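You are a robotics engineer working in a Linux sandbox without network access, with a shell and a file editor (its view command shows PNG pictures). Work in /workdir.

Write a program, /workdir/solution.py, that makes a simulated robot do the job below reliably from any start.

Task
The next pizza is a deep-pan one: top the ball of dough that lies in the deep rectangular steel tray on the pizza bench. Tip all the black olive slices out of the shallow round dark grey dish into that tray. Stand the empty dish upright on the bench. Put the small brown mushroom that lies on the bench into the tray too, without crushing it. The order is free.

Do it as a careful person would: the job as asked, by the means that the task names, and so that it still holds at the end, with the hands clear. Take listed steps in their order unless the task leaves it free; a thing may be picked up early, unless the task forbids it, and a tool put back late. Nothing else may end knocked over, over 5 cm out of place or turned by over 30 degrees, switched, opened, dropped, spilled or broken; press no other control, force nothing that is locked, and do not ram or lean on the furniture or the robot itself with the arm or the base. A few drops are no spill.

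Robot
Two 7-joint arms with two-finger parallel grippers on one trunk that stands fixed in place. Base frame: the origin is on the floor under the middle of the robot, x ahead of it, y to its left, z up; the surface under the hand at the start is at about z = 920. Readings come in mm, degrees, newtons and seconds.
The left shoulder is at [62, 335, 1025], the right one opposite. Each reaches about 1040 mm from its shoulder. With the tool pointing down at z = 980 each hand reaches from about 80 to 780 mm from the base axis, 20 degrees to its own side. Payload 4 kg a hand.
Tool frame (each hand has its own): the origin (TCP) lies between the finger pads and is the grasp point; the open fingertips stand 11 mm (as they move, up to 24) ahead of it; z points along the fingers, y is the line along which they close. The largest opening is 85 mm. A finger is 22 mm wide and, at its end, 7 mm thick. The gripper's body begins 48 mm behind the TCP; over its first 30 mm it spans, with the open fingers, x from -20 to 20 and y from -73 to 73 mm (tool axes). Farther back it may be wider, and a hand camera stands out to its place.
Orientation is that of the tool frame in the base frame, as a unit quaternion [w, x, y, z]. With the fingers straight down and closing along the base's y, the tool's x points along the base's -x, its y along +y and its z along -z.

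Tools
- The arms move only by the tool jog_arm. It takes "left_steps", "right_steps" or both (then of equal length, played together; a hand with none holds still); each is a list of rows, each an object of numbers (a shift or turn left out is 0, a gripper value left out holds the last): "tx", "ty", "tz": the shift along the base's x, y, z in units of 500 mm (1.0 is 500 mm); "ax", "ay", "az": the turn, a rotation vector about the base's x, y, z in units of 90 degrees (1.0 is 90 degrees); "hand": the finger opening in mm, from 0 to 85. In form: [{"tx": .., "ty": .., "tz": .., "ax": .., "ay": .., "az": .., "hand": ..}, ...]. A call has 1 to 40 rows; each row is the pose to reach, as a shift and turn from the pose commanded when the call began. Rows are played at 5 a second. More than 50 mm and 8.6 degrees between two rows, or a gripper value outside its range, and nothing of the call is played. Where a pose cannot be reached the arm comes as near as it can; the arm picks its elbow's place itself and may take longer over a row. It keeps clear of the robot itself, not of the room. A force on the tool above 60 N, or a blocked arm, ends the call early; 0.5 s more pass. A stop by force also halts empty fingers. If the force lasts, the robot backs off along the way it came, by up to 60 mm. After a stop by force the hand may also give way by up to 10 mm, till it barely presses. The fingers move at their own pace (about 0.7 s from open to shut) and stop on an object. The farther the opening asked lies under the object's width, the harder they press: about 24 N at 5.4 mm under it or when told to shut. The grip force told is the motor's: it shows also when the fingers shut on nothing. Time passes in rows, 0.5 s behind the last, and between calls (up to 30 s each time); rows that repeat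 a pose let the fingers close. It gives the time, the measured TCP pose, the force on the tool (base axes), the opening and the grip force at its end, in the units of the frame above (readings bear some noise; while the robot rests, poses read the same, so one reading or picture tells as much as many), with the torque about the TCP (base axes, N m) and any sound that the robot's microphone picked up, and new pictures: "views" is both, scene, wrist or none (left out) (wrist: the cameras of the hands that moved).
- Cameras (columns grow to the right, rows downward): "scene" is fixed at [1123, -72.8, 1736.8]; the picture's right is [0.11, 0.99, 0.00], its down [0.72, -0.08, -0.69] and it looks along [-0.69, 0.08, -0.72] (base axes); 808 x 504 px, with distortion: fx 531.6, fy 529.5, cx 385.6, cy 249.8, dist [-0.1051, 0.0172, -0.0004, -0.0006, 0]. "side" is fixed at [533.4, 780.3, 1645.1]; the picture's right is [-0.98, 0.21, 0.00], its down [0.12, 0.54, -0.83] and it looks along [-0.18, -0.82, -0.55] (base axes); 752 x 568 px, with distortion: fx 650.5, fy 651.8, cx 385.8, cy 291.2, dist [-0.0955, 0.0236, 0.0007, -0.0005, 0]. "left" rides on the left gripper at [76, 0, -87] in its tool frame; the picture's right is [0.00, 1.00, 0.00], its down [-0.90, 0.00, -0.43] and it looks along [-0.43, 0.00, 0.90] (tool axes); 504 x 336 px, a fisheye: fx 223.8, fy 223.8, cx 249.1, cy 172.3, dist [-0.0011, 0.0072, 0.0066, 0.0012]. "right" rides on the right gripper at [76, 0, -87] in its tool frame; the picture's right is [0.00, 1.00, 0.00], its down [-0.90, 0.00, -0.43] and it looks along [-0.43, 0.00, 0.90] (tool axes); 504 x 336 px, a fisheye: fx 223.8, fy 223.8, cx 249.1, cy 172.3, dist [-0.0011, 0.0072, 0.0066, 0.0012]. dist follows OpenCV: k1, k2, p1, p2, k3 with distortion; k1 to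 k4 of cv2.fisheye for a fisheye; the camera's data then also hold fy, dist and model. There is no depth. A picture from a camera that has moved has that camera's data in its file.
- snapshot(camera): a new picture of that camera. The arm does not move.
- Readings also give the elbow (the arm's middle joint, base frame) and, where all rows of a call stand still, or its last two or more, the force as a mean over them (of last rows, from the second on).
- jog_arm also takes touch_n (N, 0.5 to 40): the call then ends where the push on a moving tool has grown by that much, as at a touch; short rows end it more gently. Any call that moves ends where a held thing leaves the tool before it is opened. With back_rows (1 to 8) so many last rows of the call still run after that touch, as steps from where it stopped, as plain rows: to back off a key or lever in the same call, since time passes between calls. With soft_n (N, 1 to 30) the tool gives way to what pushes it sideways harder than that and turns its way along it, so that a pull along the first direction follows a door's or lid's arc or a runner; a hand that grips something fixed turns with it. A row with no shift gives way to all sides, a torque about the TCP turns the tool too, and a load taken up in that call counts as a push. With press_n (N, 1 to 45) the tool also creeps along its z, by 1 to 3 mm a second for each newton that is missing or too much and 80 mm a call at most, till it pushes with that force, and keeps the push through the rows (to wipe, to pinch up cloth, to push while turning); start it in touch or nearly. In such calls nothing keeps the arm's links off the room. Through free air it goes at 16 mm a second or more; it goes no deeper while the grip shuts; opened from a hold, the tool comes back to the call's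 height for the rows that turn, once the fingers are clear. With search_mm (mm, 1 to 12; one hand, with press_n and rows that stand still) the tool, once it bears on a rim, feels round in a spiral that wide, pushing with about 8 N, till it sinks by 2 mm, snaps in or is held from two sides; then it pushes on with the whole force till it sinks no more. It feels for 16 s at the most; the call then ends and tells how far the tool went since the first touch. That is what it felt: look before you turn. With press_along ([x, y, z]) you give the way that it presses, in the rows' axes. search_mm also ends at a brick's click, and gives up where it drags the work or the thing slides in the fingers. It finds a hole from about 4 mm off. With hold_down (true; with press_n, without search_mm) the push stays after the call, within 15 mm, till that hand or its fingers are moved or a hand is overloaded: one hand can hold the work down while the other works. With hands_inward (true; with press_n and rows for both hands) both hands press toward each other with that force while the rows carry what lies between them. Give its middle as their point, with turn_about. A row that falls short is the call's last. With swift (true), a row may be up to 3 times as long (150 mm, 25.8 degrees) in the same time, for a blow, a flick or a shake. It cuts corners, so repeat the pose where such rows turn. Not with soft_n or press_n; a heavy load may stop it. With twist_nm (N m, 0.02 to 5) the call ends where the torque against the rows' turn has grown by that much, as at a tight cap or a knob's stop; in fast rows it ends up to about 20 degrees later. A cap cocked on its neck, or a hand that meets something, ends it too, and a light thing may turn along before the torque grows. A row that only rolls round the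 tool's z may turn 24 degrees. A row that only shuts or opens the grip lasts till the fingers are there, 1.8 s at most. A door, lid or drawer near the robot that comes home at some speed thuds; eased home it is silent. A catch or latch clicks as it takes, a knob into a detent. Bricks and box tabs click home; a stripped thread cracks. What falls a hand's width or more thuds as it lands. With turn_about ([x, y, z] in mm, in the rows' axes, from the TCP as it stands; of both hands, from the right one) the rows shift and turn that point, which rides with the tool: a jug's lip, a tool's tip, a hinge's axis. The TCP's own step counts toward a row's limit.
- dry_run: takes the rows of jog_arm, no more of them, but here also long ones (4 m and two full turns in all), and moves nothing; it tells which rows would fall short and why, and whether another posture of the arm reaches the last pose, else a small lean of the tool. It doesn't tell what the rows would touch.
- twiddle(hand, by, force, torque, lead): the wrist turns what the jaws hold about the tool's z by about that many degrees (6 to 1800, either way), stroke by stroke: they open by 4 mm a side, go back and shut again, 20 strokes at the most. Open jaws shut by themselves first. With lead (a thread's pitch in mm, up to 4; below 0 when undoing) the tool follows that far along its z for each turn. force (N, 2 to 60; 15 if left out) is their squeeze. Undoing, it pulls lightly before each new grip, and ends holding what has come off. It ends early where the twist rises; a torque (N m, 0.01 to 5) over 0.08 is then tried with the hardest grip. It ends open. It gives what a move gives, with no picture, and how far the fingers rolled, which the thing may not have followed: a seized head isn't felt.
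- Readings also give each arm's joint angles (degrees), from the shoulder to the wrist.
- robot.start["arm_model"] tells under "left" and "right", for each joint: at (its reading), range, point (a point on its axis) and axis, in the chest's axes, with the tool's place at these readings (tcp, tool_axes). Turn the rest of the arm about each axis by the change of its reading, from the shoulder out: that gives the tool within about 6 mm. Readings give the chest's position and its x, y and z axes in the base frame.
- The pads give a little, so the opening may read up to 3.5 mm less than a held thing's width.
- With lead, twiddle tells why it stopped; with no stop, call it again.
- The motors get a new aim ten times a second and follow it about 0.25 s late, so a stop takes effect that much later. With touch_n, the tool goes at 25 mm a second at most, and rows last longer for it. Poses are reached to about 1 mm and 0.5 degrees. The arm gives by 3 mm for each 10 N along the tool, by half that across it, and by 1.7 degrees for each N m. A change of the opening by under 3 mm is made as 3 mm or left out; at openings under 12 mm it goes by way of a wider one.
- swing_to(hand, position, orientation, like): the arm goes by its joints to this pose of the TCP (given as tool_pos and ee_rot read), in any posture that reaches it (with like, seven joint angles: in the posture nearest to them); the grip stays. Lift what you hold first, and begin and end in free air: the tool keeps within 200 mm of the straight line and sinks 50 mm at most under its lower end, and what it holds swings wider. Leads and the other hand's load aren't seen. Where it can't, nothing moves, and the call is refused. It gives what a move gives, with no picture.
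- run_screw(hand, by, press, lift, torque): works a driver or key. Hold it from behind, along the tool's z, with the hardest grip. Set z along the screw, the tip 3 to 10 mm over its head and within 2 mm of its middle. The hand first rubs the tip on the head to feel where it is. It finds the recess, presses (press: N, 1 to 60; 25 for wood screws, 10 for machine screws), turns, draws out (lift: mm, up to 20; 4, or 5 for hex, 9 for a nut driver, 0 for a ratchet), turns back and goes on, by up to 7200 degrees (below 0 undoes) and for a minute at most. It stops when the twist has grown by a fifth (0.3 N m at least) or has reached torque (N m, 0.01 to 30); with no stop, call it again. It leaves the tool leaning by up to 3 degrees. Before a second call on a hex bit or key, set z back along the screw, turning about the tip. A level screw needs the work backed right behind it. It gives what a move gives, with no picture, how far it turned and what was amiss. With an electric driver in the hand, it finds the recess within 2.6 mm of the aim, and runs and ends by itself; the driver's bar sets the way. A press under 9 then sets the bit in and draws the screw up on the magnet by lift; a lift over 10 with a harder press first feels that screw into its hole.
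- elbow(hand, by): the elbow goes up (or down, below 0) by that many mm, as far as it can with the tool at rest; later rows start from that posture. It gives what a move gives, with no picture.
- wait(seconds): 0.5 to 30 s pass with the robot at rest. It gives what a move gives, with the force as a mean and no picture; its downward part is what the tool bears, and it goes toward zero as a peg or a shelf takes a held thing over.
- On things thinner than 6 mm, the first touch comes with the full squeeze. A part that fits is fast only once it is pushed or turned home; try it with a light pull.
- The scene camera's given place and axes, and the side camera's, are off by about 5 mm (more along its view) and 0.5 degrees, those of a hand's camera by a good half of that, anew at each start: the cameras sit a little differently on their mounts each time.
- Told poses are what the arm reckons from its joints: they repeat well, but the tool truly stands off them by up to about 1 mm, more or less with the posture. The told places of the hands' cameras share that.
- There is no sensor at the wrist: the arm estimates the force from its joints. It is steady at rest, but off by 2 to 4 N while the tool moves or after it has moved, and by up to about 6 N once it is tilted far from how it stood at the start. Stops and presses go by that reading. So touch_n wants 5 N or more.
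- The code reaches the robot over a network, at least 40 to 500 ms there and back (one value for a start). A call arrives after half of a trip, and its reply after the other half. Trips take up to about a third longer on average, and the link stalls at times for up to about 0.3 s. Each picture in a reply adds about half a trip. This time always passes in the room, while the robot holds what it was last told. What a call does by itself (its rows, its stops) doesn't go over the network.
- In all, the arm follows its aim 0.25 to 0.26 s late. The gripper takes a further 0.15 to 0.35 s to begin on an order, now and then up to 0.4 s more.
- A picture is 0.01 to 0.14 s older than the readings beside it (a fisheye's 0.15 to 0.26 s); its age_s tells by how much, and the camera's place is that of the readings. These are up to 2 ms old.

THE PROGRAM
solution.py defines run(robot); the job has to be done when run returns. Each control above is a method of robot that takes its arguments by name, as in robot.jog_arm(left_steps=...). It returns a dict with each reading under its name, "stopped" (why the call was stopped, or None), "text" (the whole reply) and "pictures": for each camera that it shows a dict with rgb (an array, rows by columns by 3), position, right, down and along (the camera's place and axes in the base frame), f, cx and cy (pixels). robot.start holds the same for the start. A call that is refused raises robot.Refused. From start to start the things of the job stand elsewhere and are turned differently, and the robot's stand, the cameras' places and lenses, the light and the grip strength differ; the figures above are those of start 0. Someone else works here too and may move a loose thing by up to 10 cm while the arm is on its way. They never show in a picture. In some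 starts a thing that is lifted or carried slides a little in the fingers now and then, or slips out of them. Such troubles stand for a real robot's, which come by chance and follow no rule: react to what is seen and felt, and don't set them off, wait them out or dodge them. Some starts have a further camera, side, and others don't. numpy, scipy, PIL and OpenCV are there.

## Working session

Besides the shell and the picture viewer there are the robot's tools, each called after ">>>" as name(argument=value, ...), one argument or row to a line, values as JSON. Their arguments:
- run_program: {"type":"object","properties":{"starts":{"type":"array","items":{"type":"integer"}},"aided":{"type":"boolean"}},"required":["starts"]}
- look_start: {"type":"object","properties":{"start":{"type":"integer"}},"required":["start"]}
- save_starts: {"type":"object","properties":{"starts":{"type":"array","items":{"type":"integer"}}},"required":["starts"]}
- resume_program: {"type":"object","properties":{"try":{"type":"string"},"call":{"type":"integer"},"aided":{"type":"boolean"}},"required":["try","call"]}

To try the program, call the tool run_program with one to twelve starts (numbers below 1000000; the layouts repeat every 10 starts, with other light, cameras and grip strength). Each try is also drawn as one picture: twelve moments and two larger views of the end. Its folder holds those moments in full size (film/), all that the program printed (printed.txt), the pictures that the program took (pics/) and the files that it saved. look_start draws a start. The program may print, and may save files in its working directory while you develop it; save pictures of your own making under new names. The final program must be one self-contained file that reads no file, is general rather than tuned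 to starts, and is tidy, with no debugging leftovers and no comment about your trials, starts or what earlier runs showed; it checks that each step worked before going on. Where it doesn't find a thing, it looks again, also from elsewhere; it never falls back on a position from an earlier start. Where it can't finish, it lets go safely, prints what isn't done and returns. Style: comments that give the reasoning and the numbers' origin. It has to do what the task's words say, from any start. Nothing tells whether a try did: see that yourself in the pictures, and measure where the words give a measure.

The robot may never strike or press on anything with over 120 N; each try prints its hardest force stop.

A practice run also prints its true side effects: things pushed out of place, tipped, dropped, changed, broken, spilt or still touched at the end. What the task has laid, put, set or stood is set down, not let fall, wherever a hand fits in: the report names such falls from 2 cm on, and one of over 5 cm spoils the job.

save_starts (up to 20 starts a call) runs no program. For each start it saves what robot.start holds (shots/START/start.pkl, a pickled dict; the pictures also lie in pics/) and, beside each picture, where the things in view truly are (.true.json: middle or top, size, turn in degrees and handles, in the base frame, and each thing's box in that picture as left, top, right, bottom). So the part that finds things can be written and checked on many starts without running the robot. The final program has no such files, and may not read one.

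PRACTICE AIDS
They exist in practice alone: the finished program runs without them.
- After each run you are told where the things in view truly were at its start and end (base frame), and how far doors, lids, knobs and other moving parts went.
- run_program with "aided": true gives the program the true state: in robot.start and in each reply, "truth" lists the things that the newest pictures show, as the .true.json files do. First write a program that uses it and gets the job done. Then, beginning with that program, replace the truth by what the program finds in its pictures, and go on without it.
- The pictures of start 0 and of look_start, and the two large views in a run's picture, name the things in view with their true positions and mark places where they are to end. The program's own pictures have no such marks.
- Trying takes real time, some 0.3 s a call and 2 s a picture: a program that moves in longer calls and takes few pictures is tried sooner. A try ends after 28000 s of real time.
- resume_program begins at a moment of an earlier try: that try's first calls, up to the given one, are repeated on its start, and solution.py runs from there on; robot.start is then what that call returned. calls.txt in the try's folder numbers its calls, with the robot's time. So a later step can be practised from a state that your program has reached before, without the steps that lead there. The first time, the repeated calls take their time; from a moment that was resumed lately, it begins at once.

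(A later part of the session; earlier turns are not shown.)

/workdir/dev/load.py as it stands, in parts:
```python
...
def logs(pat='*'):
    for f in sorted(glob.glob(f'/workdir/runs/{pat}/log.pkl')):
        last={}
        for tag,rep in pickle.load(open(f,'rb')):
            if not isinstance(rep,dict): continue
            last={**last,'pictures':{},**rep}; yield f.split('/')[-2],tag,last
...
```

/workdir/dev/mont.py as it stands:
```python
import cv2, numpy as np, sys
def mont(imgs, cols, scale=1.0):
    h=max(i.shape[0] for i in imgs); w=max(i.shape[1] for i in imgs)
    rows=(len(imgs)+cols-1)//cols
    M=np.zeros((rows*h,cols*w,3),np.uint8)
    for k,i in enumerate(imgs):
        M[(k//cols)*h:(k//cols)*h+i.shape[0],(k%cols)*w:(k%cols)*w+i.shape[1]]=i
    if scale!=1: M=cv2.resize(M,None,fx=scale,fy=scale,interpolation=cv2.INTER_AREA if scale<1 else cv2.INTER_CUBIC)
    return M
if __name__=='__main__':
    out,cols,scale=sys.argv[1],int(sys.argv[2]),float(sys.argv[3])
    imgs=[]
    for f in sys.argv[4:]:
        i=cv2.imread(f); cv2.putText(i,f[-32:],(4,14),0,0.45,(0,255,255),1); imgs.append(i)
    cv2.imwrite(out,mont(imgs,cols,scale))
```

>>> run_program(
  starts=[1,8,7,3],
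  aided=true,
)

```text
start 1: the program ran to its end; ended at 130 s after 107 calls; force stops 0; side effects: none; picture: runs/023_start1/film.png
truly, at the start (base frame, mm): stoneware dish middle [350.0, -113.0, 943.0], turned 90.0 degrees; dough tray middle [610.0, -30.0, 970.0], turned 90.0 degrees; pizza bench top [627.0, -360.0, 920.0], turned 90.0 degrees; mushroom middle [337.0, 120.0, 942.0], turned 158.0 degrees
truly, at the end (base frame, mm): stoneware dish middle [347.0, -112.0, 943.0], turned 90.0 degrees; dough tray middle [610.0, -30.0, 970.0], turned 90.0 degrees; pizza bench top [627.0, -360.0, 920.0], turned 90.0 degrees; mushroom middle [584.0, 41.0, 946.0], turned -153.0 degrees; sauce ladle middle [315.0, 460.0, 950.0], turned 98.0 degrees; serving spoon middle [405.0, 450.0, 931.0], turned 93.0 degrees; kitchen scale tare button middle [499.0, 420.0, 939.0], slid to -0.0 (shut 0.0, open 2.0); baking paper middle [515.0, -403.0, 924.0], its own corners [[682.0, -565.0, 971.0], [683.0, -247.0, 970.0], [338.0, -228.0, 920.0], [338.0, -576.0, 921.0]], 100% lying open; pizza middle [518.0, -398.0, 923.0]; pepper strip middle [541.0, -515.0, 929.0]; kitchen scale middle [585.0, 475.0, 929.0], turned -90.0 degrees
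truly, parts that move: kitchen scale tare button slides from 0 (shut) to 2 (open) mm: -0 at the start, -0 to -0 on the way, -0 at the end; top bench unit drawer slides from 0 (shut) to 475 (open) mm: 0 at the start, 0 to 0 on the way, 0 at the end
Done: finding the tray with the dough, without which nothing can be done
Done: putting the mushroom into the tray
   stop 113.3 move_dish/stand_dish/carry/move stopped in row 12 (right hand): the force on the tool changed by as much as was asked; the commanded pose now 
Done: emptying the dish into the tray and standing it back
Done: taking the left hand away
Done: taking the right hand away

start 8: the program ran to its end; ended at 128 s after 104 calls; force stops 0; side effects: none; picture: runs/023_start8/film.png
truly, at the start (base frame, mm): stoneware dish middle [400.0, -113.0, 943.0], turned 90.0 degrees; dough tray middle [660.0, -30.0, 970.0], turned 90.0 degrees; pizza bench top [677.0, -360.0, 920.0], turned 90.0 degrees; mushroom middle [434.0, 214.0, 942.0], turned -161.0 degrees
truly, at the end (base frame, mm): stoneware dish middle [402.0, -111.0, 943.0], turned 90.0 degrees; dough tray middle [660.0, -30.0, 970.0], turned 90.0 degrees; pizza bench top [677.0, -360.0, 920.0], turned 90.0 degrees; mushroom middle [620.0, 27.0, 946.0], turned -71.0 degrees; sauce ladle middle [365.0, 460.0, 950.0], turned 98.0 degrees; serving spoon middle [455.0, 450.0, 931.0], turned 93.0 degrees; kitchen scale tare button middle [549.0, 420.0, 939.0], slid to -0.0 (shut 0.0, open 2.0); baking paper middle [565.0, -403.0, 924.0], its own corners [[732.0, -565.0, 971.0], [733.0, -246.0, 970.0], [388.0, -228.0, 920.0], [388.0, -576.0, 921.0]], 100% lying open; pizza middle [568.0, -398.0, 923.0]; pepper strip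 middle [591.0, -514.0, 929.0]; kitchen scale middle [635.0, 475.0, 929.0], turned -90.0 degrees
truly, parts that move: kitchen scale tare button slides from 0 (shut) to 2 (open) mm: -0 at the start, -0 to -0 on the way, -0 at the end; top bench unit drawer slides from 0 (shut) to 475 (open) mm: 0 at the start, 0 to 0 on the way, 0 at the end
Done: finding the tray with the dough, without which nothing can be done
Done: putting the mushroom into the tray
   stop 112.1 move_dish/stand_dish/carry/move stopped in row 11 (right hand): the force on the tool changed by as much as was asked; the commanded pose now 
Done: emptying the dish into the tray and standing it back
Done: taking the left hand away
Done: taking the right hand away

start 7: the program ran to its end; ended at 128 s after 106 calls; force stops 0; side effects: none; picture: runs/023_start7/film.png
truly, at the start (base frame, mm): stoneware dish middle [354.0, 25.0, 943.0], turned -173.0 degrees; dough tray middle [610.0, 20.0, 970.0], turned 90.0 degrees; pizza bench top [627.0, -310.0, 920.0], turned 90.0 degrees; mushroom middle [278.0, 220.0, 942.0], turned 56.0 degrees; pizza middle [518.0, -348.0, 923.0]; baking paper middle [515.0, -353.0, 924.0], its own corners [[682.0, -515.0, 971.0], [683.0, -197.0, 970.0], [338.0, -178.0, 920.0], [338.0, -526.0, 921.0]], 100% lying open
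truly, at the end (base frame, mm): stoneware dish middle [357.0, 29.0, 943.0], turned -170.0 degrees; dough tray middle [610.0, 20.0, 970.0], turned 90.0 degrees; pizza bench top [627.0, -310.0, 920.0], turned 90.0 degrees; mushroom middle [584.0, -56.0, 946.0], turned -112.0 degrees; sauce ladle middle [315.0, 510.0, 950.0], turned 98.0 degrees; kitchen scale tare button middle [499.0, 470.0, 939.0], slid to -0.0 (shut 0.0, open 2.0); baking paper middle [515.0, -353.0, 924.0], its own corners [[682.0, -515.0, 971.0], [683.0, -197.0, 970.0], [338.0, -178.0, 920.0], [338.0, -526.0, 921.0]], 100% lying open; pizza middle [518.0, -348.0, 923.0]; serving spoon middle [405.0, 500.0, 931.0], turned 93.0 degrees; pepper strip middle [541.0, -465.0, 929.0]; kitchen scale middle [585.0, 525.0, 929.0], turned -90.0 degrees
truly, parts that move: kitchen scale tare button slides from 0 (shut) to 2 (open) mm: -0 at the start, -0 to -0 on the way, -0 at the end; top bench unit drawer slides from 0 (shut) to 475 (open) mm: 0 at the start, 0 to 0 on the way, 0 at the end
Done: finding the tray with the dough, without which nothing can be done
Done: putting the mushroom into the tray
   stop 111.1 move_dish/stand_dish/carry/move stopped in row 12 (left hand): the force on the tool changed by as much as was asked; the commanded pose now l
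Done: emptying the dish into the tray and standing it back
Done: taking the left hand away
Done: taking the right hand away

start 3: the program ran to its end; ended at 129 s after 103 calls; force stops 0; side effects: none; picture: runs/023_start3/film.png
truly, at the start (base frame, mm): stoneware dish middle [400.0, -63.0, 943.0], turned 90.0 degrees; dough tray middle [660.0, 20.0, 970.0], turned 90.0 degrees; pizza bench top [677.0, -310.0, 920.0], turned 90.0 degrees; mushroom middle [479.0, 99.0, 942.0], turned -42.0 degrees
truly, at the end (base frame, mm): stoneware dish middle [403.0, -63.0, 943.0], turned 90.0 degrees; dough tray middle [660.0, 20.0, 970.0], turned 90.0 degrees; pizza bench top [677.0, -310.0, 920.0], turned 90.0 degrees; mushroom middle [632.0, 66.0, 944.0], turned 57.0 degrees; sauce ladle middle [365.0, 510.0, 950.0], turned 98.0 degrees; serving spoon middle [455.0, 500.0, 931.0], turned 93.0 degrees; kitchen scale tare button middle [549.0, 470.0, 939.0], slid to -0.0 (shut 0.0, open 2.0); baking paper middle [565.0, -353.0, 924.0], its own corners [[732.0, -515.0, 971.0], [733.0, -197.0, 970.0], [388.0, -178.0, 920.0], [388.0, -526.0, 921.0]], 100% lying open; pizza middle [568.0, -348.0, 923.0]; pepper strip middle [591.0, -465.0, 929.0]; kitchen scale middle [635.0, 525.0, 929.0], turned -90.0 degrees
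truly, parts that move: kitchen scale tare button slides from 0 (shut) to 2 (open) mm: -0 at the start, -0 to -0 on the way, -0 at the end; top bench unit drawer slides from 0 (shut) to 475 (open) mm: 0 at the start, 0 to 0 on the way, 0 at the end
Done: finding the tray with the dough, without which nothing can be done
Done: putting the mushroom into the tray
   stop 112.0 move_dish/stand_dish/carry/move stopped in row 12 (left hand): the force on the tool changed by as much as was asked; the commanded pose now l
Done: emptying the dish into the tray and standing it back
Done: taking the left hand away
Done: taking the right hand away
```

View /workdir/runs/023_start7/film.png

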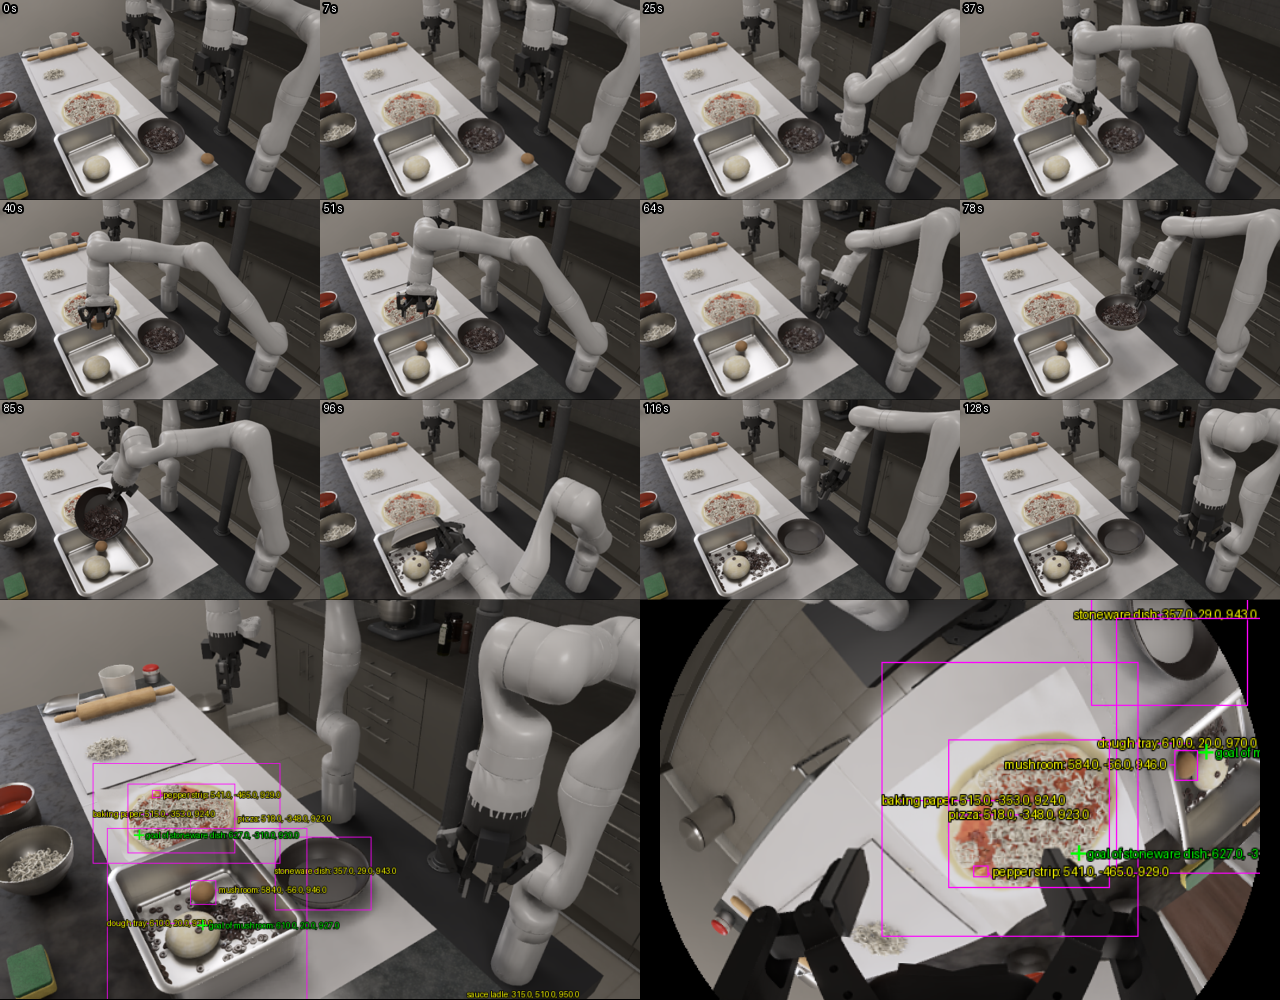

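>>> run_program(
  starts=[0,2,4,5,6,9],
  aided=true,
)

```text
start 0: the program ran to its end; ended at 132 s after 104 calls; force stops 0; side effects: none; picture: runs/024_start0/film.png
truly, at the start (base frame, mm): stoneware dish middle [376.0, -92.0, 943.0], turned 98.0 degrees; dough tray middle [660.0, -30.0, 970.0], turned 90.0 degrees; pizza bench top [677.0, -360.0, 920.0], turned 90.0 degrees; mushroom middle [316.0, 215.0, 942.0], turned -165.0 degrees
truly, at the end (base frame, mm): stoneware dish middle [376.0, -98.0, 943.0], turned 90.0 degrees; dough tray middle [660.0, -30.0, 970.0], turned 90.0 degrees; pizza bench top [677.0, -360.0, 920.0], turned 90.0 degrees; mushroom middle [611.0, 32.0, 946.0], turned -68.0 degrees; sauce ladle middle [365.0, 460.0, 950.0], turned 98.0 degrees; serving spoon middle [455.0, 450.0, 931.0], turned 93.0 degrees; kitchen scale tare button middle [549.0, 420.0, 939.0], slid to -0.0 (shut 0.0, open 2.0); baking paper middle [565.0, -403.0, 924.0], its own corners [[732.0, -565.0, 971.0], [733.0, -247.0, 970.0], [388.0, -228.0, 920.0], [388.0, -576.0, 921.0]], 100% lying open; pizza middle [568.0, -398.0, 923.0]; pepper strip middle [591.0, -515.0, 929.0]; kitchen scale middle [635.0, 475.0, 929.0], turned -90.0 degrees
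truly, parts that move: kitchen scale tare button slides from 0 (shut) to 2 (open) mm: -0 at the start, -0 to -0 on the way, -0 at the end; top bench unit drawer slides from 0 (shut) to 475 (open) mm: 0 at the start, 0 to 0 on the way, 0 at the end
Done: finding the tray with the dough, without which nothing can be done
   stop 24.4 move_mushroom/pinch/grip stopped in row 4 (left hand): the held thing left the tool; the commanded pose is now the measured one
Done: putting the mushroom into the tray
   stop 115.8 move_dish/stand_dish/carry/move stopped in row 12 (right hand): the force on the tool changed by as much as was asked; the commanded pose now 
Done: emptying the dish into the tray and standing it back
Done: taking the left hand away
Done: taking the right hand away

start 2: the program ran to its end; ended at 132 s after 103 calls; force stops 0; side effects: none; picture: runs/024_start2/film.png
truly, at the start (base frame, mm): stoneware dish middle [450.0, -63.0, 943.0], turned 90.0 degrees; dough tray middle [710.0, 20.0, 970.0], turned 90.0 degrees; pizza bench top [727.0, -310.0, 920.0], turned 90.0 degrees; mushroom middle [639.0, 264.0, 942.0], turned -174.0 degrees; baking paper middle [615.0, -353.0, 924.0], its own corners [[782.0, -515.0, 971.0], [783.0, -197.0, 970.0], [438.0, -178.0, 920.0], [438.0, -526.0, 921.0]], 100% lying open; pizza middle [618.0, -348.0, 923.0]; pepper strip middle [641.0, -465.0, 929.0]; top bench unit drawer middle [578.0, -290.0, 744.0], slid to 0.0 (shut 0.0, open 475.0)
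truly, at the end (base frame, mm): stoneware dish middle [454.0, -63.0, 943.0], turned 91.0 degrees; dough tray middle [710.0, 20.0, 970.0], turned 90.0 degrees; pizza bench top [727.0, -310.0, 920.0], turned 90.0 degrees; mushroom middle [666.0, 80.0, 946.0], turned 110.0 degrees; sauce ladle middle [415.0, 510.0, 950.0], turned 98.0 degrees; serving spoon middle [505.0, 500.0, 931.0], turned 93.0 degrees; kitchen scale tare button middle [599.0, 470.0, 939.0], slid to -0.0 (shut 0.0, open 2.0); baking paper middle [615.0, -353.0, 924.0], its own corners [[782.0, -515.0, 971.0], [783.0, -197.0, 970.0], [438.0, -178.0, 920.0], [438.0, -526.0, 921.0]], 100% lying open; pizza middle [618.0, -348.0, 923.0]; pepper strip middle [641.0, -465.0, 929.0]
truly, parts that move: top bench unit drawer slides from 0 (shut) to 475 (open) mm: 0 at the start, 0 to 0 on the way, 0 at the end; kitchen scale tare button slides from 0 (shut) to 2 (open) mm: -0 at the start, -0 to -0 on the way, -0 at the end
Done: finding the tray with the dough, without which nothing can be done
Done: putting the mushroom into the tray
   stop 115.0 move_dish/stand_dish/carry/move stopped in row 13 (left hand): the force on the tool changed by as much as was asked; the commanded pose now l
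Done: emptying the dish into the tray and standing it back
Done: taking the left hand away
Done: taking the right hand away

start 4: the program ran to its end; ended at 130 s after 104 calls; force stops 0; side effects: none; picture: runs/024_start4/film.png
truly, at the start (base frame, mm): stoneware dish middle [395.0, -13.0, 943.0], turned -2.0 degrees; dough tray middle [660.0, 20.0, 970.0], turned 90.0 degrees; pizza bench top [677.0, -310.0, 920.0], turned 90.0 degrees; mushroom middle [587.0, 264.0, 942.0], turned 2.0 degrees
truly, at the end (base frame, mm): stoneware dish middle [399.0, -11.0, 943.0], turned 0.0 degrees; dough tray middle [660.0, 20.0, 970.0], turned 90.0 degrees; pizza bench top [677.0, -310.0, 920.0], turned 90.0 degrees; mushroom middle [622.0, 113.0, 946.0], turned 24.0 degrees; sauce ladle middle [365.0, 510.0, 950.0], turned 98.0 degrees; serving spoon middle [455.0, 500.0, 931.0], turned 93.0 degrees; kitchen scale tare button middle [549.0, 470.0, 939.0], slid to -0.0 (shut 0.0, open 2.0); baking paper middle [565.0, -353.0, 924.0], its own corners [[732.0, -515.0, 971.0], [733.0, -197.0, 970.0], [388.0, -178.0, 920.0], [388.0, -526.0, 921.0]], 100% lying open; pizza middle [568.0, -348.0, 923.0]; pepper strip middle [591.0, -465.0, 929.0]; kitchen scale middle [635.0, 525.0, 929.0], turned -90.0 degrees
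truly, parts that move: kitchen scale tare button slides from 0 (shut) to 2 (open) mm: -0 at the start, -0 to -0 on the way, -0 at the end; top bench unit drawer slides from 0 (shut) to 475 (open) mm: 0 at the start, 0 to 0 on the way, 0 at the end
Done: finding the tray with the dough, without which nothing can be done
Done: putting the mushroom into the tray
   stop 114.1 move_dish/stand_dish/carry/move stopped in row 11 (left hand): the force on the tool changed by as much as was asked; the commanded pose now l
Done: emptying the dish into the tray and standing it back
Done: taking the left hand away
Done: taking the right hand away

start 5: the program ran to its end; ended at 135 s after 106 calls; force stops 0; side effects: none; picture: runs/024_start5/film.png
truly, at the start (base frame, mm): stoneware dish middle [400.0, -63.0, 943.0], turned 90.0 degrees; dough tray middle [660.0, 20.0, 970.0], turned 90.0 degrees; pizza bench top [677.0, -310.0, 920.0], turned 90.0 degrees; mushroom middle [481.0, 229.0, 942.0], turned 111.0 degrees; baking paper middle [565.0, -353.0, 924.0], its own corners [[732.0, -515.0, 971.0], [733.0, -197.0, 970.0], [388.0, -178.0, 920.0], [388.0, -526.0, 921.0]], 100% lying open; pizza middle [568.0, -348.0, 923.0]; pepper strip middle [591.0, -465.0, 929.0]; top bench unit drawer middle [528.0, -290.0, 744.0], slid to 0.0 (shut 0.0, open 475.0)
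truly, at the end (base frame, mm): stoneware dish middle [404.0, -62.0, 943.0], turned 91.0 degrees; dough tray middle [660.0, 20.0, 970.0], turned 90.0 degrees; pizza bench top [677.0, -310.0, 920.0], turned 90.0 degrees; mushroom middle [635.0, 90.0, 946.0], turned 124.0 degrees; sauce ladle middle [365.0, 510.0, 950.0], turned 98.0 degrees; serving spoon middle [455.0, 500.0, 931.0], turned 93.0 degrees; kitchen scale tare button middle [549.0, 470.0, 939.0], slid to -0.0 (shut 0.0, open 2.0); baking paper middle [565.0, -353.0, 924.0], its own corners [[732.0, -515.0, 971.0], [733.0, -197.0, 970.0], [388.0, -178.0, 920.0], [388.0, -526.0, 921.0]], 100% lying open; pizza middle [568.0, -348.0, 923.0]; pepper strip middle [591.0, -465.0, 929.0]; kitchen scale middle [635.0, 525.0, 929.0], turned -90.0 degrees
truly, parts that move: top bench unit drawer slides from 0 (shut) to 475 (open) mm: 0 at the start, 0 to 0 on the way, 0 at the end; kitchen scale tare button slides from 0 (shut) to 2 (open) mm: -0 at the start, -0 to -0 on the way, -0 at the end
Done: finding the tray with the dough, without which nothing can be done
Done: putting the mushroom into the tray
   stop 117.5 move_dish/stand_dish/carry/move stopped in row 9 (left hand): the force on the tool changed by as much as was asked; the commanded pose now li
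Done: emptying the dish into the tray and standing it back
Done: taking the left hand away
Done: taking the right hand away

start 6: the program ran to its end; ended at 124 s after 103 calls; force stops 0; side effects: none; picture: runs/024_start6/film.png
truly, at the start (base frame, mm): stoneware dish middle [350.0, -63.0, 943.0], turned 90.0 degrees; dough tray middle [610.0, 20.0, 970.0], turned 90.0 degrees; pizza bench top [627.0, -310.0, 920.0], turned 90.0 degrees; mushroom middle [420.0, 89.0, 942.0], turned -61.0 degrees; pizza middle [518.0, -348.0, 923.0]; baking paper middle [515.0, -353.0, 924.0], its own corners [[682.0, -515.0, 971.0], [683.0, -197.0, 970.0], [338.0, -178.0, 920.0], [338.0, -526.0, 921.0]], 100% lying open
truly, at the end (base frame, mm): stoneware dish middle [354.0, -62.0, 943.0], turned 90.0 degrees; dough tray middle [610.0, 20.0, 970.0], turned 90.0 degrees; pizza bench top [627.0, -310.0, 920.0], turned 90.0 degrees; mushroom middle [579.0, 68.0, 944.0], turned 6.0 degrees; sauce ladle middle [315.0, 510.0, 950.0], turned 98.0 degrees; kitchen scale tare button middle [499.0, 470.0, 939.0], slid to -0.0 (shut 0.0, open 2.0); baking paper middle [515.0, -353.0, 924.0], its own corners [[682.0, -515.0, 971.0], [683.0, -197.0, 970.0], [338.0, -178.0, 920.0], [338.0, -526.0, 921.0]], 100% lying open; pizza middle [518.0, -348.0, 923.0]; serving spoon middle [405.0, 500.0, 931.0], turned 93.0 degrees; pepper strip middle [541.0, -465.0, 929.0]; kitchen scale middle [585.0, 525.0, 929.0], turned -90.0 degrees
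truly, parts that move: kitchen scale tare button slides from 0 (shut) to 2 (open) mm: -0 at the start, -0 to -0 on the way, -0 at the end; top bench unit drawer slides from 0 (shut) to 475 (open) mm: 0 at the start, 0 to 0 on the way, 0 at the end
Done: finding the tray with the dough, without which nothing can be done
   stop 24.7 move_mushroom/pinch/grip stopped in row 4 (left hand): the held thing left the tool; the commanded pose is now the measured one
Done: putting the mushroom into the tray
   stop 107.3 move_dish/stand_dish/carry/move stopped in row 12 (left hand): the force on the tool changed by as much as was asked; the commanded pose now l
Done: emptying the dish into the tray and standing it back
Done: taking the left hand away
Done: taking the right hand away

start 9: the program ran to its end; ended at 185 s after 107 calls; force stops 0; side effects: none; picture: runs/024_start9/film.png
truly, at the start (base frame, mm): stoneware dish middle [450.0, -13.0, 943.0], turned 90.0 degrees; dough tray middle [710.0, 70.0, 970.0], turned 90.0 degrees; pizza bench top [727.0, -260.0, 920.0], turned 90.0 degrees; mushroom middle [667.0, 273.0, 942.0], turned -83.0 degrees; baking paper middle [615.0, -303.0, 924.0], its own corners [[782.0, -465.0, 971.0], [783.0, -147.0, 970.0], [438.0, -128.0, 920.0], [438.0, -476.0, 921.0]], 100% lying open; pizza middle [618.0, -298.0, 923.0]; pepper strip middle [641.0, -415.0, 929.0]; top bench unit drawer middle [578.0, -240.0, 744.0], slid to 0.0 (shut 0.0, open 475.0)
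truly, at the end (base frame, mm): stoneware dish middle [454.0, -12.0, 943.0], turned 92.0 degrees; dough tray middle [710.0, 70.0, 970.0], turned 90.0 degrees; pizza bench top [727.0, -260.0, 920.0], turned 90.0 degrees; mushroom middle [689.0, 162.0, 946.0], turned -90.0 degrees; sauce ladle middle [415.0, 560.0, 950.0], turned 98.0 degrees; serving spoon middle [505.0, 550.0, 931.0], turned 93.0 degrees; baking paper middle [615.0, -303.0, 924.0], its own corners [[782.0, -465.0, 971.0], [783.0, -147.0, 970.0], [438.0, -128.0, 920.0], [438.0, -476.0, 921.0]], 100% lying open; kitchen scale tare button middle [599.0, 520.0, 939.0], slid to -0.0 (shut 0.0, open 2.0); pizza middle [618.0, -298.0, 923.0]; pepper strip middle [641.0, -415.0, 929.0]
truly, parts that move: top bench unit drawer slides from 0 (shut) to 475 (open) mm: 0 at the start, 0 to 0 on the way, 0 at the end; kitchen scale tare button slides from 0 (shut) to 2 (open) mm: -0 at the start, -0 to -0 on the way, -0 at the end
Done: finding the tray with the dough, without which nothing can be done
Done: putting the mushroom into the tray
   stop 166.4 move_dish/stand_dish/carry/move stopped in row 11 (left hand): the force on the tool changed by as much as was asked; the commanded pose now l
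Done: emptying the dish into the tray and standing it back
Done: taking the left hand away
Done: taking the right hand away
```

```bash
cd /workdir/dev && cat show.py load.py && python3 show.py 024_start9 | cut -c1-220
```

```text
from load import *
for run_,tag,r in logs(sys.argv[1]):
    if r.get('call') in('snapshot',) and len(sys.argv)<3: continue
    side='right' if any('right' in str(k) or v=='right' for k,v in r.get('kw',{}).items() if isinstance(v,(str,list))) else 'left'
    n=[len(v) for v in r.get('kw',{}).values() if isinstance(v,list)][:1]
    print(f"{r['time_s']:6.1f} {r.get('call','')[:8]:8s}{str(n):5s} {tag[-48:]:48s} {side[0]} {np.round(r[side+'_tool_pos']).astype(int)} w{r[side+'_width']:5.1f} g{r[side+'_finger_force']:5.1f} F{np.round(r[side+'_ft_force'],1)} {(r.get('stopped') or '')[:70]}")
import glob,json,pickle,sys
sys.path.insert(0,'/workdir/dev')
from mont import mont
for f in sorted(glob.glob('/workdir/src/*.py')): exec(compile(open(f).read(),f,'exec'))
def q2R(q): return Rotation.from_quat([q[1],q[2],q[3],q[0]]).as_matrix()
def views_of(rep):
    out={}
    for n,p in rep.get('pictures',{}).items():
        if n in('left','right'): out[n]=View(p,0,(np.array(rep[n+'_tool_pos']),q2R(rep[n+'_ee_rot'])),rep[n+'_width'])
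        else: out[n]=View(p)
    return out
def shot(i):
    s=pickle.load(open(f'/workdir/shots/{i}/start.pkl','rb')); t={}
    for f in glob.glob(f'/workdir/shots/{i}/pics/000_*.true.json'):
        for x in json.load(open(f))['things']: t[x['name']]=x
    return s,t
def truth(rep): return {t['name']:t for t in (rep['truth']['things'] if isinstance(rep['truth'],dict) else rep['truth'])}

def logs(pat='*'):
    for f in sorted(glob.glob(f'/workdir/runs/{pat}/log.pkl')):
        last={}
        for tag,rep in pickle.load(open(f,'rb')):
            if not isinstance(rep,dict): continue
            last={**last,'pictures':{},**rep}; yield f.split('/')[-2],tag,last
def oscore(view, dish):
    inside = np.zeros_like(view.free)
    cv2.fillPoly(inside, [view.project(place(dish, circle(DISH_RADIUS - 14)[0])).astype(np.int32)], 1)
    size = 4 * view.camera["f"] / np.linalg.norm(place(dish, -DISH_HEIGHT * Z) - view.position)  # 4 mm
    down, right = np.gradient(view.grey - ndimage.gaussian_filter(view.grey, size / 2))
    slope = (right + 1j * down) * (inside & view.free)
    field = slope ** 2 / (np.abs(slope) ** 2 + EDGE ** 2)
    e = ndimage.gaussian_filter(np.abs(field), size) - np.abs(ndimage.gaussian_filter(field, size))
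    return e,inside
def sheet(ims,n,out='../v/a.png'):
    ims=list(ims)
    while len(ims)%n: ims.append(ims[0]*0)
    cv2.imwrite(out,np.vstack([np.hstack(ims[i:i+n]) for i in range(0,len(ims),n)])[:,:,::-1])
class RH: sign=-1
   0.0         []    start                                            l [ 334  172 1271] w 85.1 g  0.0 F[0. 0. 0.] 
   6.9 jog_arm [4]   move_mushroom/grip                               l [ 334  172 1271] w 72.4 g  0.1 F[0. 0. 0.] 
   8.1 jog_arm [1]   room/close_in/clear_the_way/park/swing/rise/move r [ 374 -336 1140] w 85.1 g  0.1 F[-1.7 -1.2 -0.3] 
  24.3 swing_to[3]   move_mushroom/close_in/clear_the_way/park/swing  r [ 340 -370 1200] w 85.1 g  0.0 F[0.8 0.3 0. ] 
  29.2 jog_arm [20]  move_mushroom/close_in/move                      l [ 508  223 1182] w 72.4 g  0.2 F[-1.1 -0.3 -0.1] 
  33.5 jog_arm [17]  move_mushroom/close_in/move                      l [ 663  270 1103] w 72.4 g  0.0 F[ 0.3 -0.1 -0.3] 
  35.4 jog_arm [2]   move_mushroom/close_in/move                      l [ 663  277 1052] w 72.4 g  0.0 F[ 0.8 -1.  -0.3] 
  37.4 jog_arm [2]   move_mushroom/close_in/move                      l [ 664  277 1017] w 72.4 g  0.0 F[-0.2  1.4  0.1] 
  39.3 jog_arm [2]   move_mushroom/close_in/move                      l [665 276 986] w 72.4 g  0.0 F[ 0.7 -0.3  0.4] 
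  42.2 jog_arm [7]   move_mushroom/move                               l [664 276 952] w 72.4 g  0.0 F[-0.5  0.1  1.4] 
  45.1 jog_arm [4]   move_mushroom/pinch/grip                         l [664 276 952] w 49.1 g  0.1 F[-0.5  0.1  1.4] 
  47.2 jog_arm [4]   move_mushroom/pinch/grip                         l [664 276 952] w 54.4 g  0.2 F[-0.5  0.   1.4] 
  49.3 jog_arm [4]   move_mushroom/pinch/grip                         l [664 276 952] w 48.4 g  0.1 F[-0.7  0.1  1.2] 
  51.5 jog_arm [4]   move_mushroom/pinch/grip                         l [664 276 952] w 53.3 g  0.2 F[-0.8  0.1  1.2] 
  53.6 jog_arm [4]   move_mushroom/pinch/grip                         l [664 276 952] w 47.5 g  0.1 F[-0.6  0.1  1.4] 
  55.7 jog_arm [4]   move_mushroom/pinch/grip                         l [664 276 952] w 52.4 g  0.1 F[-0.7  0.2  1.2] 
  57.7 jog_arm [4]   move_mushroom/pinch/grip                         l [664 276 952] w 47.2 g  1.1 F[-0.7  0.1  1.2] 
  60.0 jog_arm [3]   move_mushroom/lay_mushroom/move                  l [664 276 982] w 47.2 g  1.0 F[ 0.3 -0.8 -0.8] 
  62.6 jog_arm [5]   move_mushroom/lay_mushroom/rise/move             l [ 664  276 1090] w 47.2 g  1.1 F[-0.2  0.5 -0.7] 
  65.3 jog_arm [4]   move_mushroom/lay_mushroom/close_in/move         l [ 690  163 1116] w 47.2 g  0.5 F[ 0.7  0.9 -0.2] 
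  69.6 jog_arm [2]   move_mushroom/lay_mushroom/close_in/move         l [ 688  169 1073] w 47.2 g  1.0 F[-1.2 -1.5 -1.5] 
  73.6 jog_arm [2]   move_mushroom/lay_mushroom/close_in/move         l [ 690  165 1031] w 47.2 g  0.7 F[ 0.2 -0.7  0.4] 
  80.4 jog_arm [16]  move_mushroom/lay_mushroom/move                  l [691 164 955] w 47.2 g  0.4 F[-0.1  0.2  0.5] 
  82.8 jog_arm [4]   move_mushroom/grip                               l [691 164 955] w 63.5 g  0.1 F[-0.5 -1.3  0.5] 
  85.1 jog_arm [7]   move_mushroom/rise/move                          l [ 691  165 1120] w 63.5 g  0.0 F[-0.3 -0.1  0.4] 
  88.1 jog_arm [1]   move_dish/hand_for_dish/swing/rise/move          l [ 691  164 1139] w 63.5 g  0.0 F[-1.  -0.9 -0.1] 
  95.3 swing_to[3]   move_dish/hand_for_dish/swing                    l [ 358  -16 1165] w 63.5 g  0.1 F[-0.7 -1.7 -0.8] 
  95.3 dry_run [9]   move_dish/hand_for_dish/plan_wall_grasp/can      l [ 358  -16 1165] w 63.5 g  0.1 F[-0.7 -1.7 -0.8] 
  98.1 jog_arm [4]   move_dish/grip                                   l [ 358  -16 1165] w 25.6 g  0.1 F[-0.6 -1.8 -0.8] 
  98.1 dry_run [9]   move_dish/close_in/plan/plan_wall_grasp/can      l [ 358  -16 1165] w 25.6 g  0.1 F[-0.6 -1.8 -0.8] 
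 100.0 jog_arm [3]   move_dish/close_in/move                          l [ 336  -16 1106] w 25.6 g  0.1 F[-0.2  1.1 -0.6] 
 102.0 jog_arm [2]   move_dish/close_in/move                          l [ 344  -15 1061] w 25.6 g  0.0 F[ 0.7 -0.2  0. ] 
 104.0 jog_arm [2]   move_dish/close_in/move                          l [ 342  -16 1025] w 25.6 g  0.0 F[ 0.5 -0.6 -1. ] 
 105.9 jog_arm [1]   move_dish/close_in/move                          l [342 -14 996] w 25.6 g  0.1 F[ 0.5 -1.8 -1.8] 
 108.7 jog_arm [6]   move_dish/take_wall/move                         l [356 -16 972] w 25.6 g  0.0 F[ 1.  -1.4 -1. ] 
 111.8 jog_arm [4]   move_dish/take_wall/grip                         l [355 -15 971] w  4.0 g 31.8 F[ 1.  -2.4  1.5] 
 114.7 jog_arm [4]   move_dish/take_wall/grip                         l [356 -16 972] w 12.8 g  0.1 F[ 0.9 -0.9 -1.7] 
 116.3 jog_arm [4]   move_dish/take_wall/move                         l [364 -15 955] w 12.8 g  0.1 F[ 1.7 -2.3  0.5] 
 118.5 jog_arm [4]   move_dish/take_wall/grip                         l [364 -15 955] w  4.3 g 32.3 F[ 0.1 -3.5  0.9] 
 122.1 jog_arm [8]   move_dish/pour/carry/move                        l [ 364  -14 1086] w  4.3 g 32.6 F[-0.3 -1.5 -3.7] 
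 128.3 jog_arm [11]  move_dish/pour/tip_to/carry/move                 l [ 538   -4 1133] w  4.3 g 32.6 F[-1.  -3.1 -5.2] 
 133.9 jog_arm [9]   move_dish/pour/tip_to/carry/move                 l [ 599   -8 1166] w  4.0 g 32.2 F[-2.3 -1.3 -5.4] 
 141.6 jog_arm [20]  move_dish/pour/tip_to/carry/move                 l [ 658   84 1191] w  4.0 g 31.9 F[-2.5 -2.2 -3.2] 
 145.1 jog_arm [13]  move_dish/pour/tip_to/carry/move                 l [ 671  157 1176] w  4.0 g 31.8 F[-2.1 -2.9 -3.4] 
 147.4 jog_arm [6]   move_dish/pour/carry/move                        l [ 671  156 1176] w  4.0 g 31.5 F[-2.3 -4.2 -4.1] 
 152.9 jog_arm [20]  move_dish/pour/right_dish/tip_to/carry/move      l [ 569  -15 1178] w  4.0 g 31.8 F[-1.7 -1.5 -3.6] 
 154.9 jog_arm [4]   move_dish/pour/right_dish/tip_to/carry/move      l [ 539   -6 1157] w  4.0 g 31.7 F[-0.6 -2.5 -4.5] 
 158.2 jog_arm [8]   move_dish/stand_dish/carry/move                  l [ 360  -16 1095] w  4.0 g 31.5 F[ 0.8 -1.7 -4.2] 
 160.6 jog_arm [4]   move_dish/stand_dish/carry/move                  l [ 362  -15 1020] w  4.0 g 31.9 F[ 0.6 -2.6 -4.3] 
 162.6 jog_arm [2]   move_dish/stand_dish/carry/move                  l [362 -16 981] w  4.0 g 31.7 F[-1.6 -2.1 -3.9] 
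 166.4 jog_arm [13]  move_dish/stand_dish/carry/move                  l [360 -16 961] w  3.6 g 31.8 F[-0.5 -0.3 -1.4] stopped in row 11 (left hand): the force on the tool changed by as muc
 168.6 jog_arm [4]   move_dish/grip                                   l [361 -15 960] w 22.0 g  0.0 F[ 1.3 -2.1 -0.7] 
 170.4 jog_arm [5]   move_dish/move                                   l [ 337   -8 1004] w 22.0 g  0.0 F[ 0.2 -2.7  1.3] 
 172.4 jog_arm [5]   move_dish/rise/move                              l [ 338   -8 1120] w 22.0 g  0.0 F[-0.6 -0.3 -1. ] 
 176.5 jog_arm [6]   dish_is_empty/move                               l [ 439   32 1120] w 22.0 g  0.0 F[-1.  -1.8 -0.1] 
 178.5 jog_arm [1]   park/swing/rise/move                             l [ 438   32 1140] w 22.0 g  0.0 F[-0.1  0.8 -0.3] 
 185.2 swing_to[3]   park/swing                                       l [ 340  370 1200] w 22.0 g  0.0 F[ 0.8 -0.2  1.9] 
```

View /workdir/runs/024_start9/film.png

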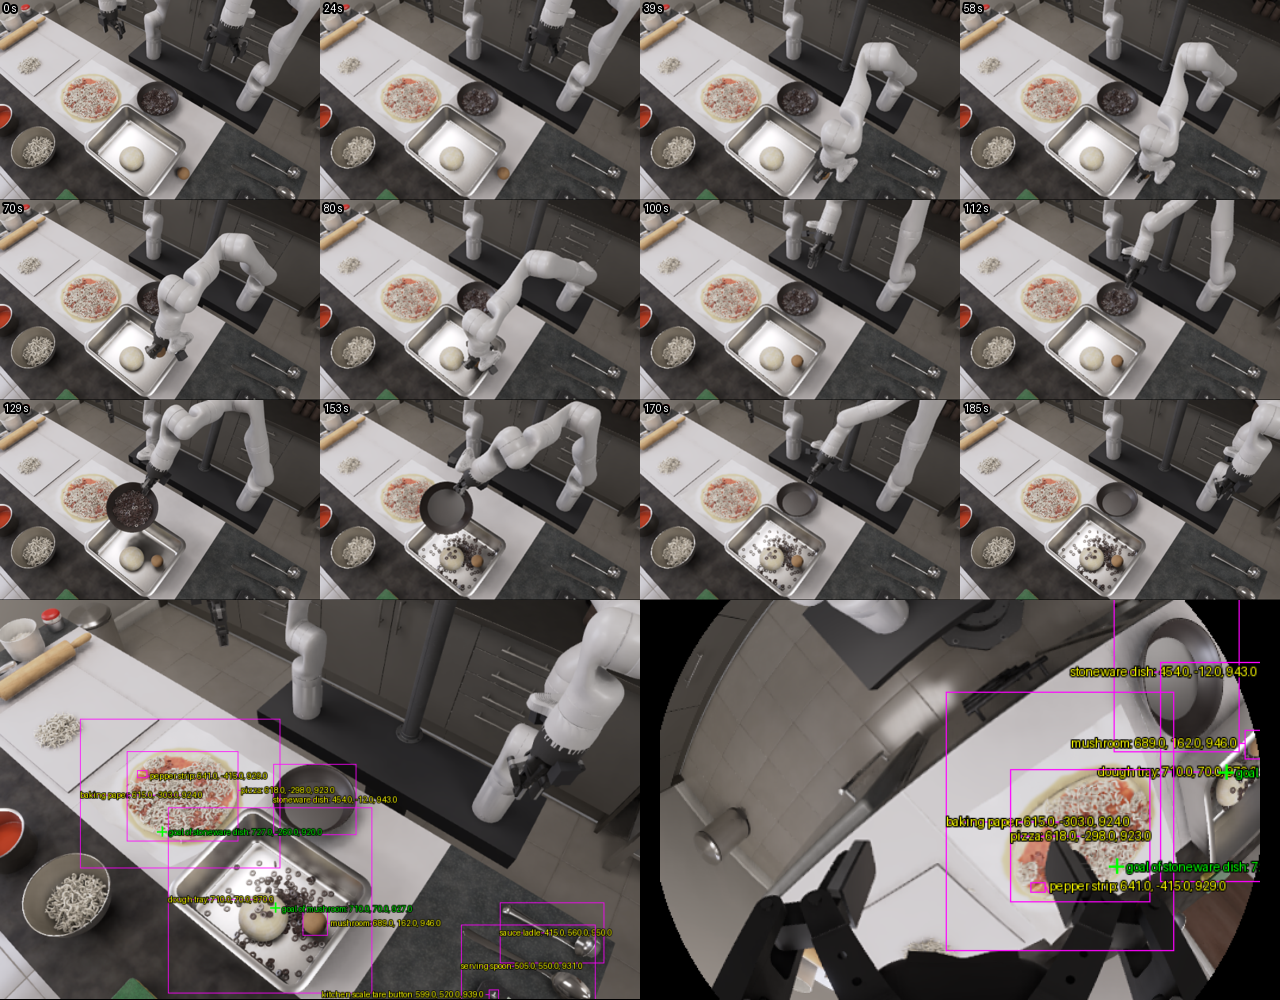

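```bash
cd /workdir/dev && cat > t23.py <<'E'
from load import *
prev=None
for run_,tag,r in logs(sys.argv[1]):
    if r.get('call')=='swing_to':
        s=r['kw']['hand']
        print(run_,s,tag[-30:],f"{r['time_s']-prev['time_s']:5.1f}",np.round(prev[s+'_joint angles']).astype(int),'->',np.round(r[s+'_joint angles']).astype(int))
    prev=r
E
python3 t23.py '02[34]*'
```

```text
023_start1 right se_in/clear_the_way/park/swing   2.2 [ 29  10  -6  54   1 116 146] -> [  1  -4   8  82   0 102 150]
023_start1 left _dish/clear_the_way/park/swing   5.7 [32 37  8 37 -6 99 53] -> [  0  -4   8  82   1 102 150]
023_start1 right move_dish/hand_for_dish/swing   7.8 [  1  -4   8  82   0 102 150] -> [ 79 -13   2 103  29  84  12]
023_start1 right park/swing   7.9 [46 -1 10 90  0 91  7] -> [ -3  -4   5  82   0 102 151]
023_start3 right se_in/clear_the_way/park/swing   2.5 [ 30  10  -5  53   1 117 145] -> [ -4  -4   4  82   0 102 150]
023_start3 left move_dish/hand_for_dish/swing   5.3 [26 37 10 38 -6 94 53] -> [126  23  78  79   0  77  37]
023_start3 left park/swing   7.3 [ 64  23  28  62 -10  97  22] -> [ -1  -4   7  82   0 102 150]
023_start7 right se_in/clear_the_way/park/swing   2.2 [ 28  10  -9  53   2 117 144] -> [  2  -4  10  82   0 102 150]
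023_start7 left move_dish/hand_for_dish/swing   6.0 [ 50  40  42  38 -30  92 -98] -> [94 -1 14 92 29 84  8]
023_start7 left park/swing   7.7 [58  8 16 80 -2 92 10] -> [ -2  -4   6  82   0 102 150]
023_start8 right se_in/clear_the_way/park/swing   2.1 [ 27   4  -2  60   0 116 151] -> [ -4  -4   5  82   0 102 151]
023_start8 left _dish/clear_the_way/park/swing   8.5 [ 36  38  22  38 -16  93  -3] -> [ -3  -3   5  82   0 102 151]
023_start8 right move_dish/hand_for_dish/swing   7.3 [ -4  -4   5  82   0 102 151] -> [ 73 -10   7 101  28  78  21]
023_start8 right park/swing   6.9 [50  6 24 83 -2 91 27] -> [ -1  -4   7  82   0 102 150]
024_start0 right se_in/clear_the_way/park/swing   3.0 [ 23   5  -8  59   1 116 149] -> [  3  -4  10  82   1 102 150]
024_start0 left _dish/clear_the_way/park/swing   8.7 [31 38  8 36 -6 94 -7] -> [ -1  -4   7  82   0 102 150]
024_start0 right move_dish/hand_for_dish/swing   8.3 [  3  -4  10  82   1 102 150] -> [ 77  -9   4 100  28  81  15]
024_start0 right park/swing   7.1 [55  4 23 86 -2 91 24] -> [  2  -4   9  82   1 102 150]
024_start2 right se_in/clear_the_way/park/swing  15.9 [-108  -18  -80   88  -18   95 -153] -> [-11  -3  -2  82   0 102 150]
024_start2 left move_dish/hand_for_dish/swing   4.5 [ 30  38  21  39 -15  87  -4] -> [115  25  75  76  -3  76  44]
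024_start2 left park/swing   6.2 [ 66  32  51  53 -25 104  40] -> [  0  -4   7  82   1 102 150]
024_start4 right se_in/clear_the_way/park/swing   2.2 [ 28   9  -6  55   1 116 146] -> [  4  -4  12  82   1 102 150]
024_start4 left move_dish/hand_for_dish/swing   7.4 [ 34  40  42  36 -29 102 -98] -> [141  16  89  87   7  75  34]
024_start4 left park/swing   7.1 [62 17 28 71 -8 94 24] -> [  2  -4   9  82   0 102 150]
024_start5 right se_in/clear_the_way/park/swing   4.7 [ 83  -8  75  91   8  91 172] -> [  4  -4  11  82   1 102 149]
024_start5 left move_dish/hand_for_dish/swing   5.3 [26 37  9 37 -6 94 53] -> [125  23  78  79   0  77  38]
024_start5 left park/swing   7.3 [ 63  23  26  62 -10  97  23] -> [  0  -4   8  82   0 102 150]
024_start6 right se_in/clear_the_way/park/swing   2.2 [ 27   8  -7  56   1 116 147] -> [  4  -4  11  82   1 102 150]
024_start6 left move_dish/hand_for_dish/swing   5.6 [ 26  36   5  38  -3 102  52] -> [134  22  79  80   2  80  31]
024_start6 left park/swing   7.8 [63 18 16 68 -5 95 10] -> [ -2  -4   6  82   0 102 150]
024_start9 right se_in/clear_the_way/park/swing  16.2 [-108  -18  -80   88  -18   95 -153] -> [ -6  -3   2  82   0 102 150]
024_start9 left move_dish/hand_for_dish/swing   7.2 [ 26  39  34  38 -25  91 -80] -> [125  19  81  84   3  73  42]
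024_start9 left park/swing   6.7 [ 52  24  25  60 -10  98  38] -> [ -1  -4   7  82   0 102 150]
```

```bash
cd /workdir && df -h . && du -sh runs runs/024_start9 runs/024_start9/* 
```

```text
Filesystem      Size  Used Avail Use% Mounted on
/dev/vda        252G  3.3G   78G   5% /
1.7G	runs
```

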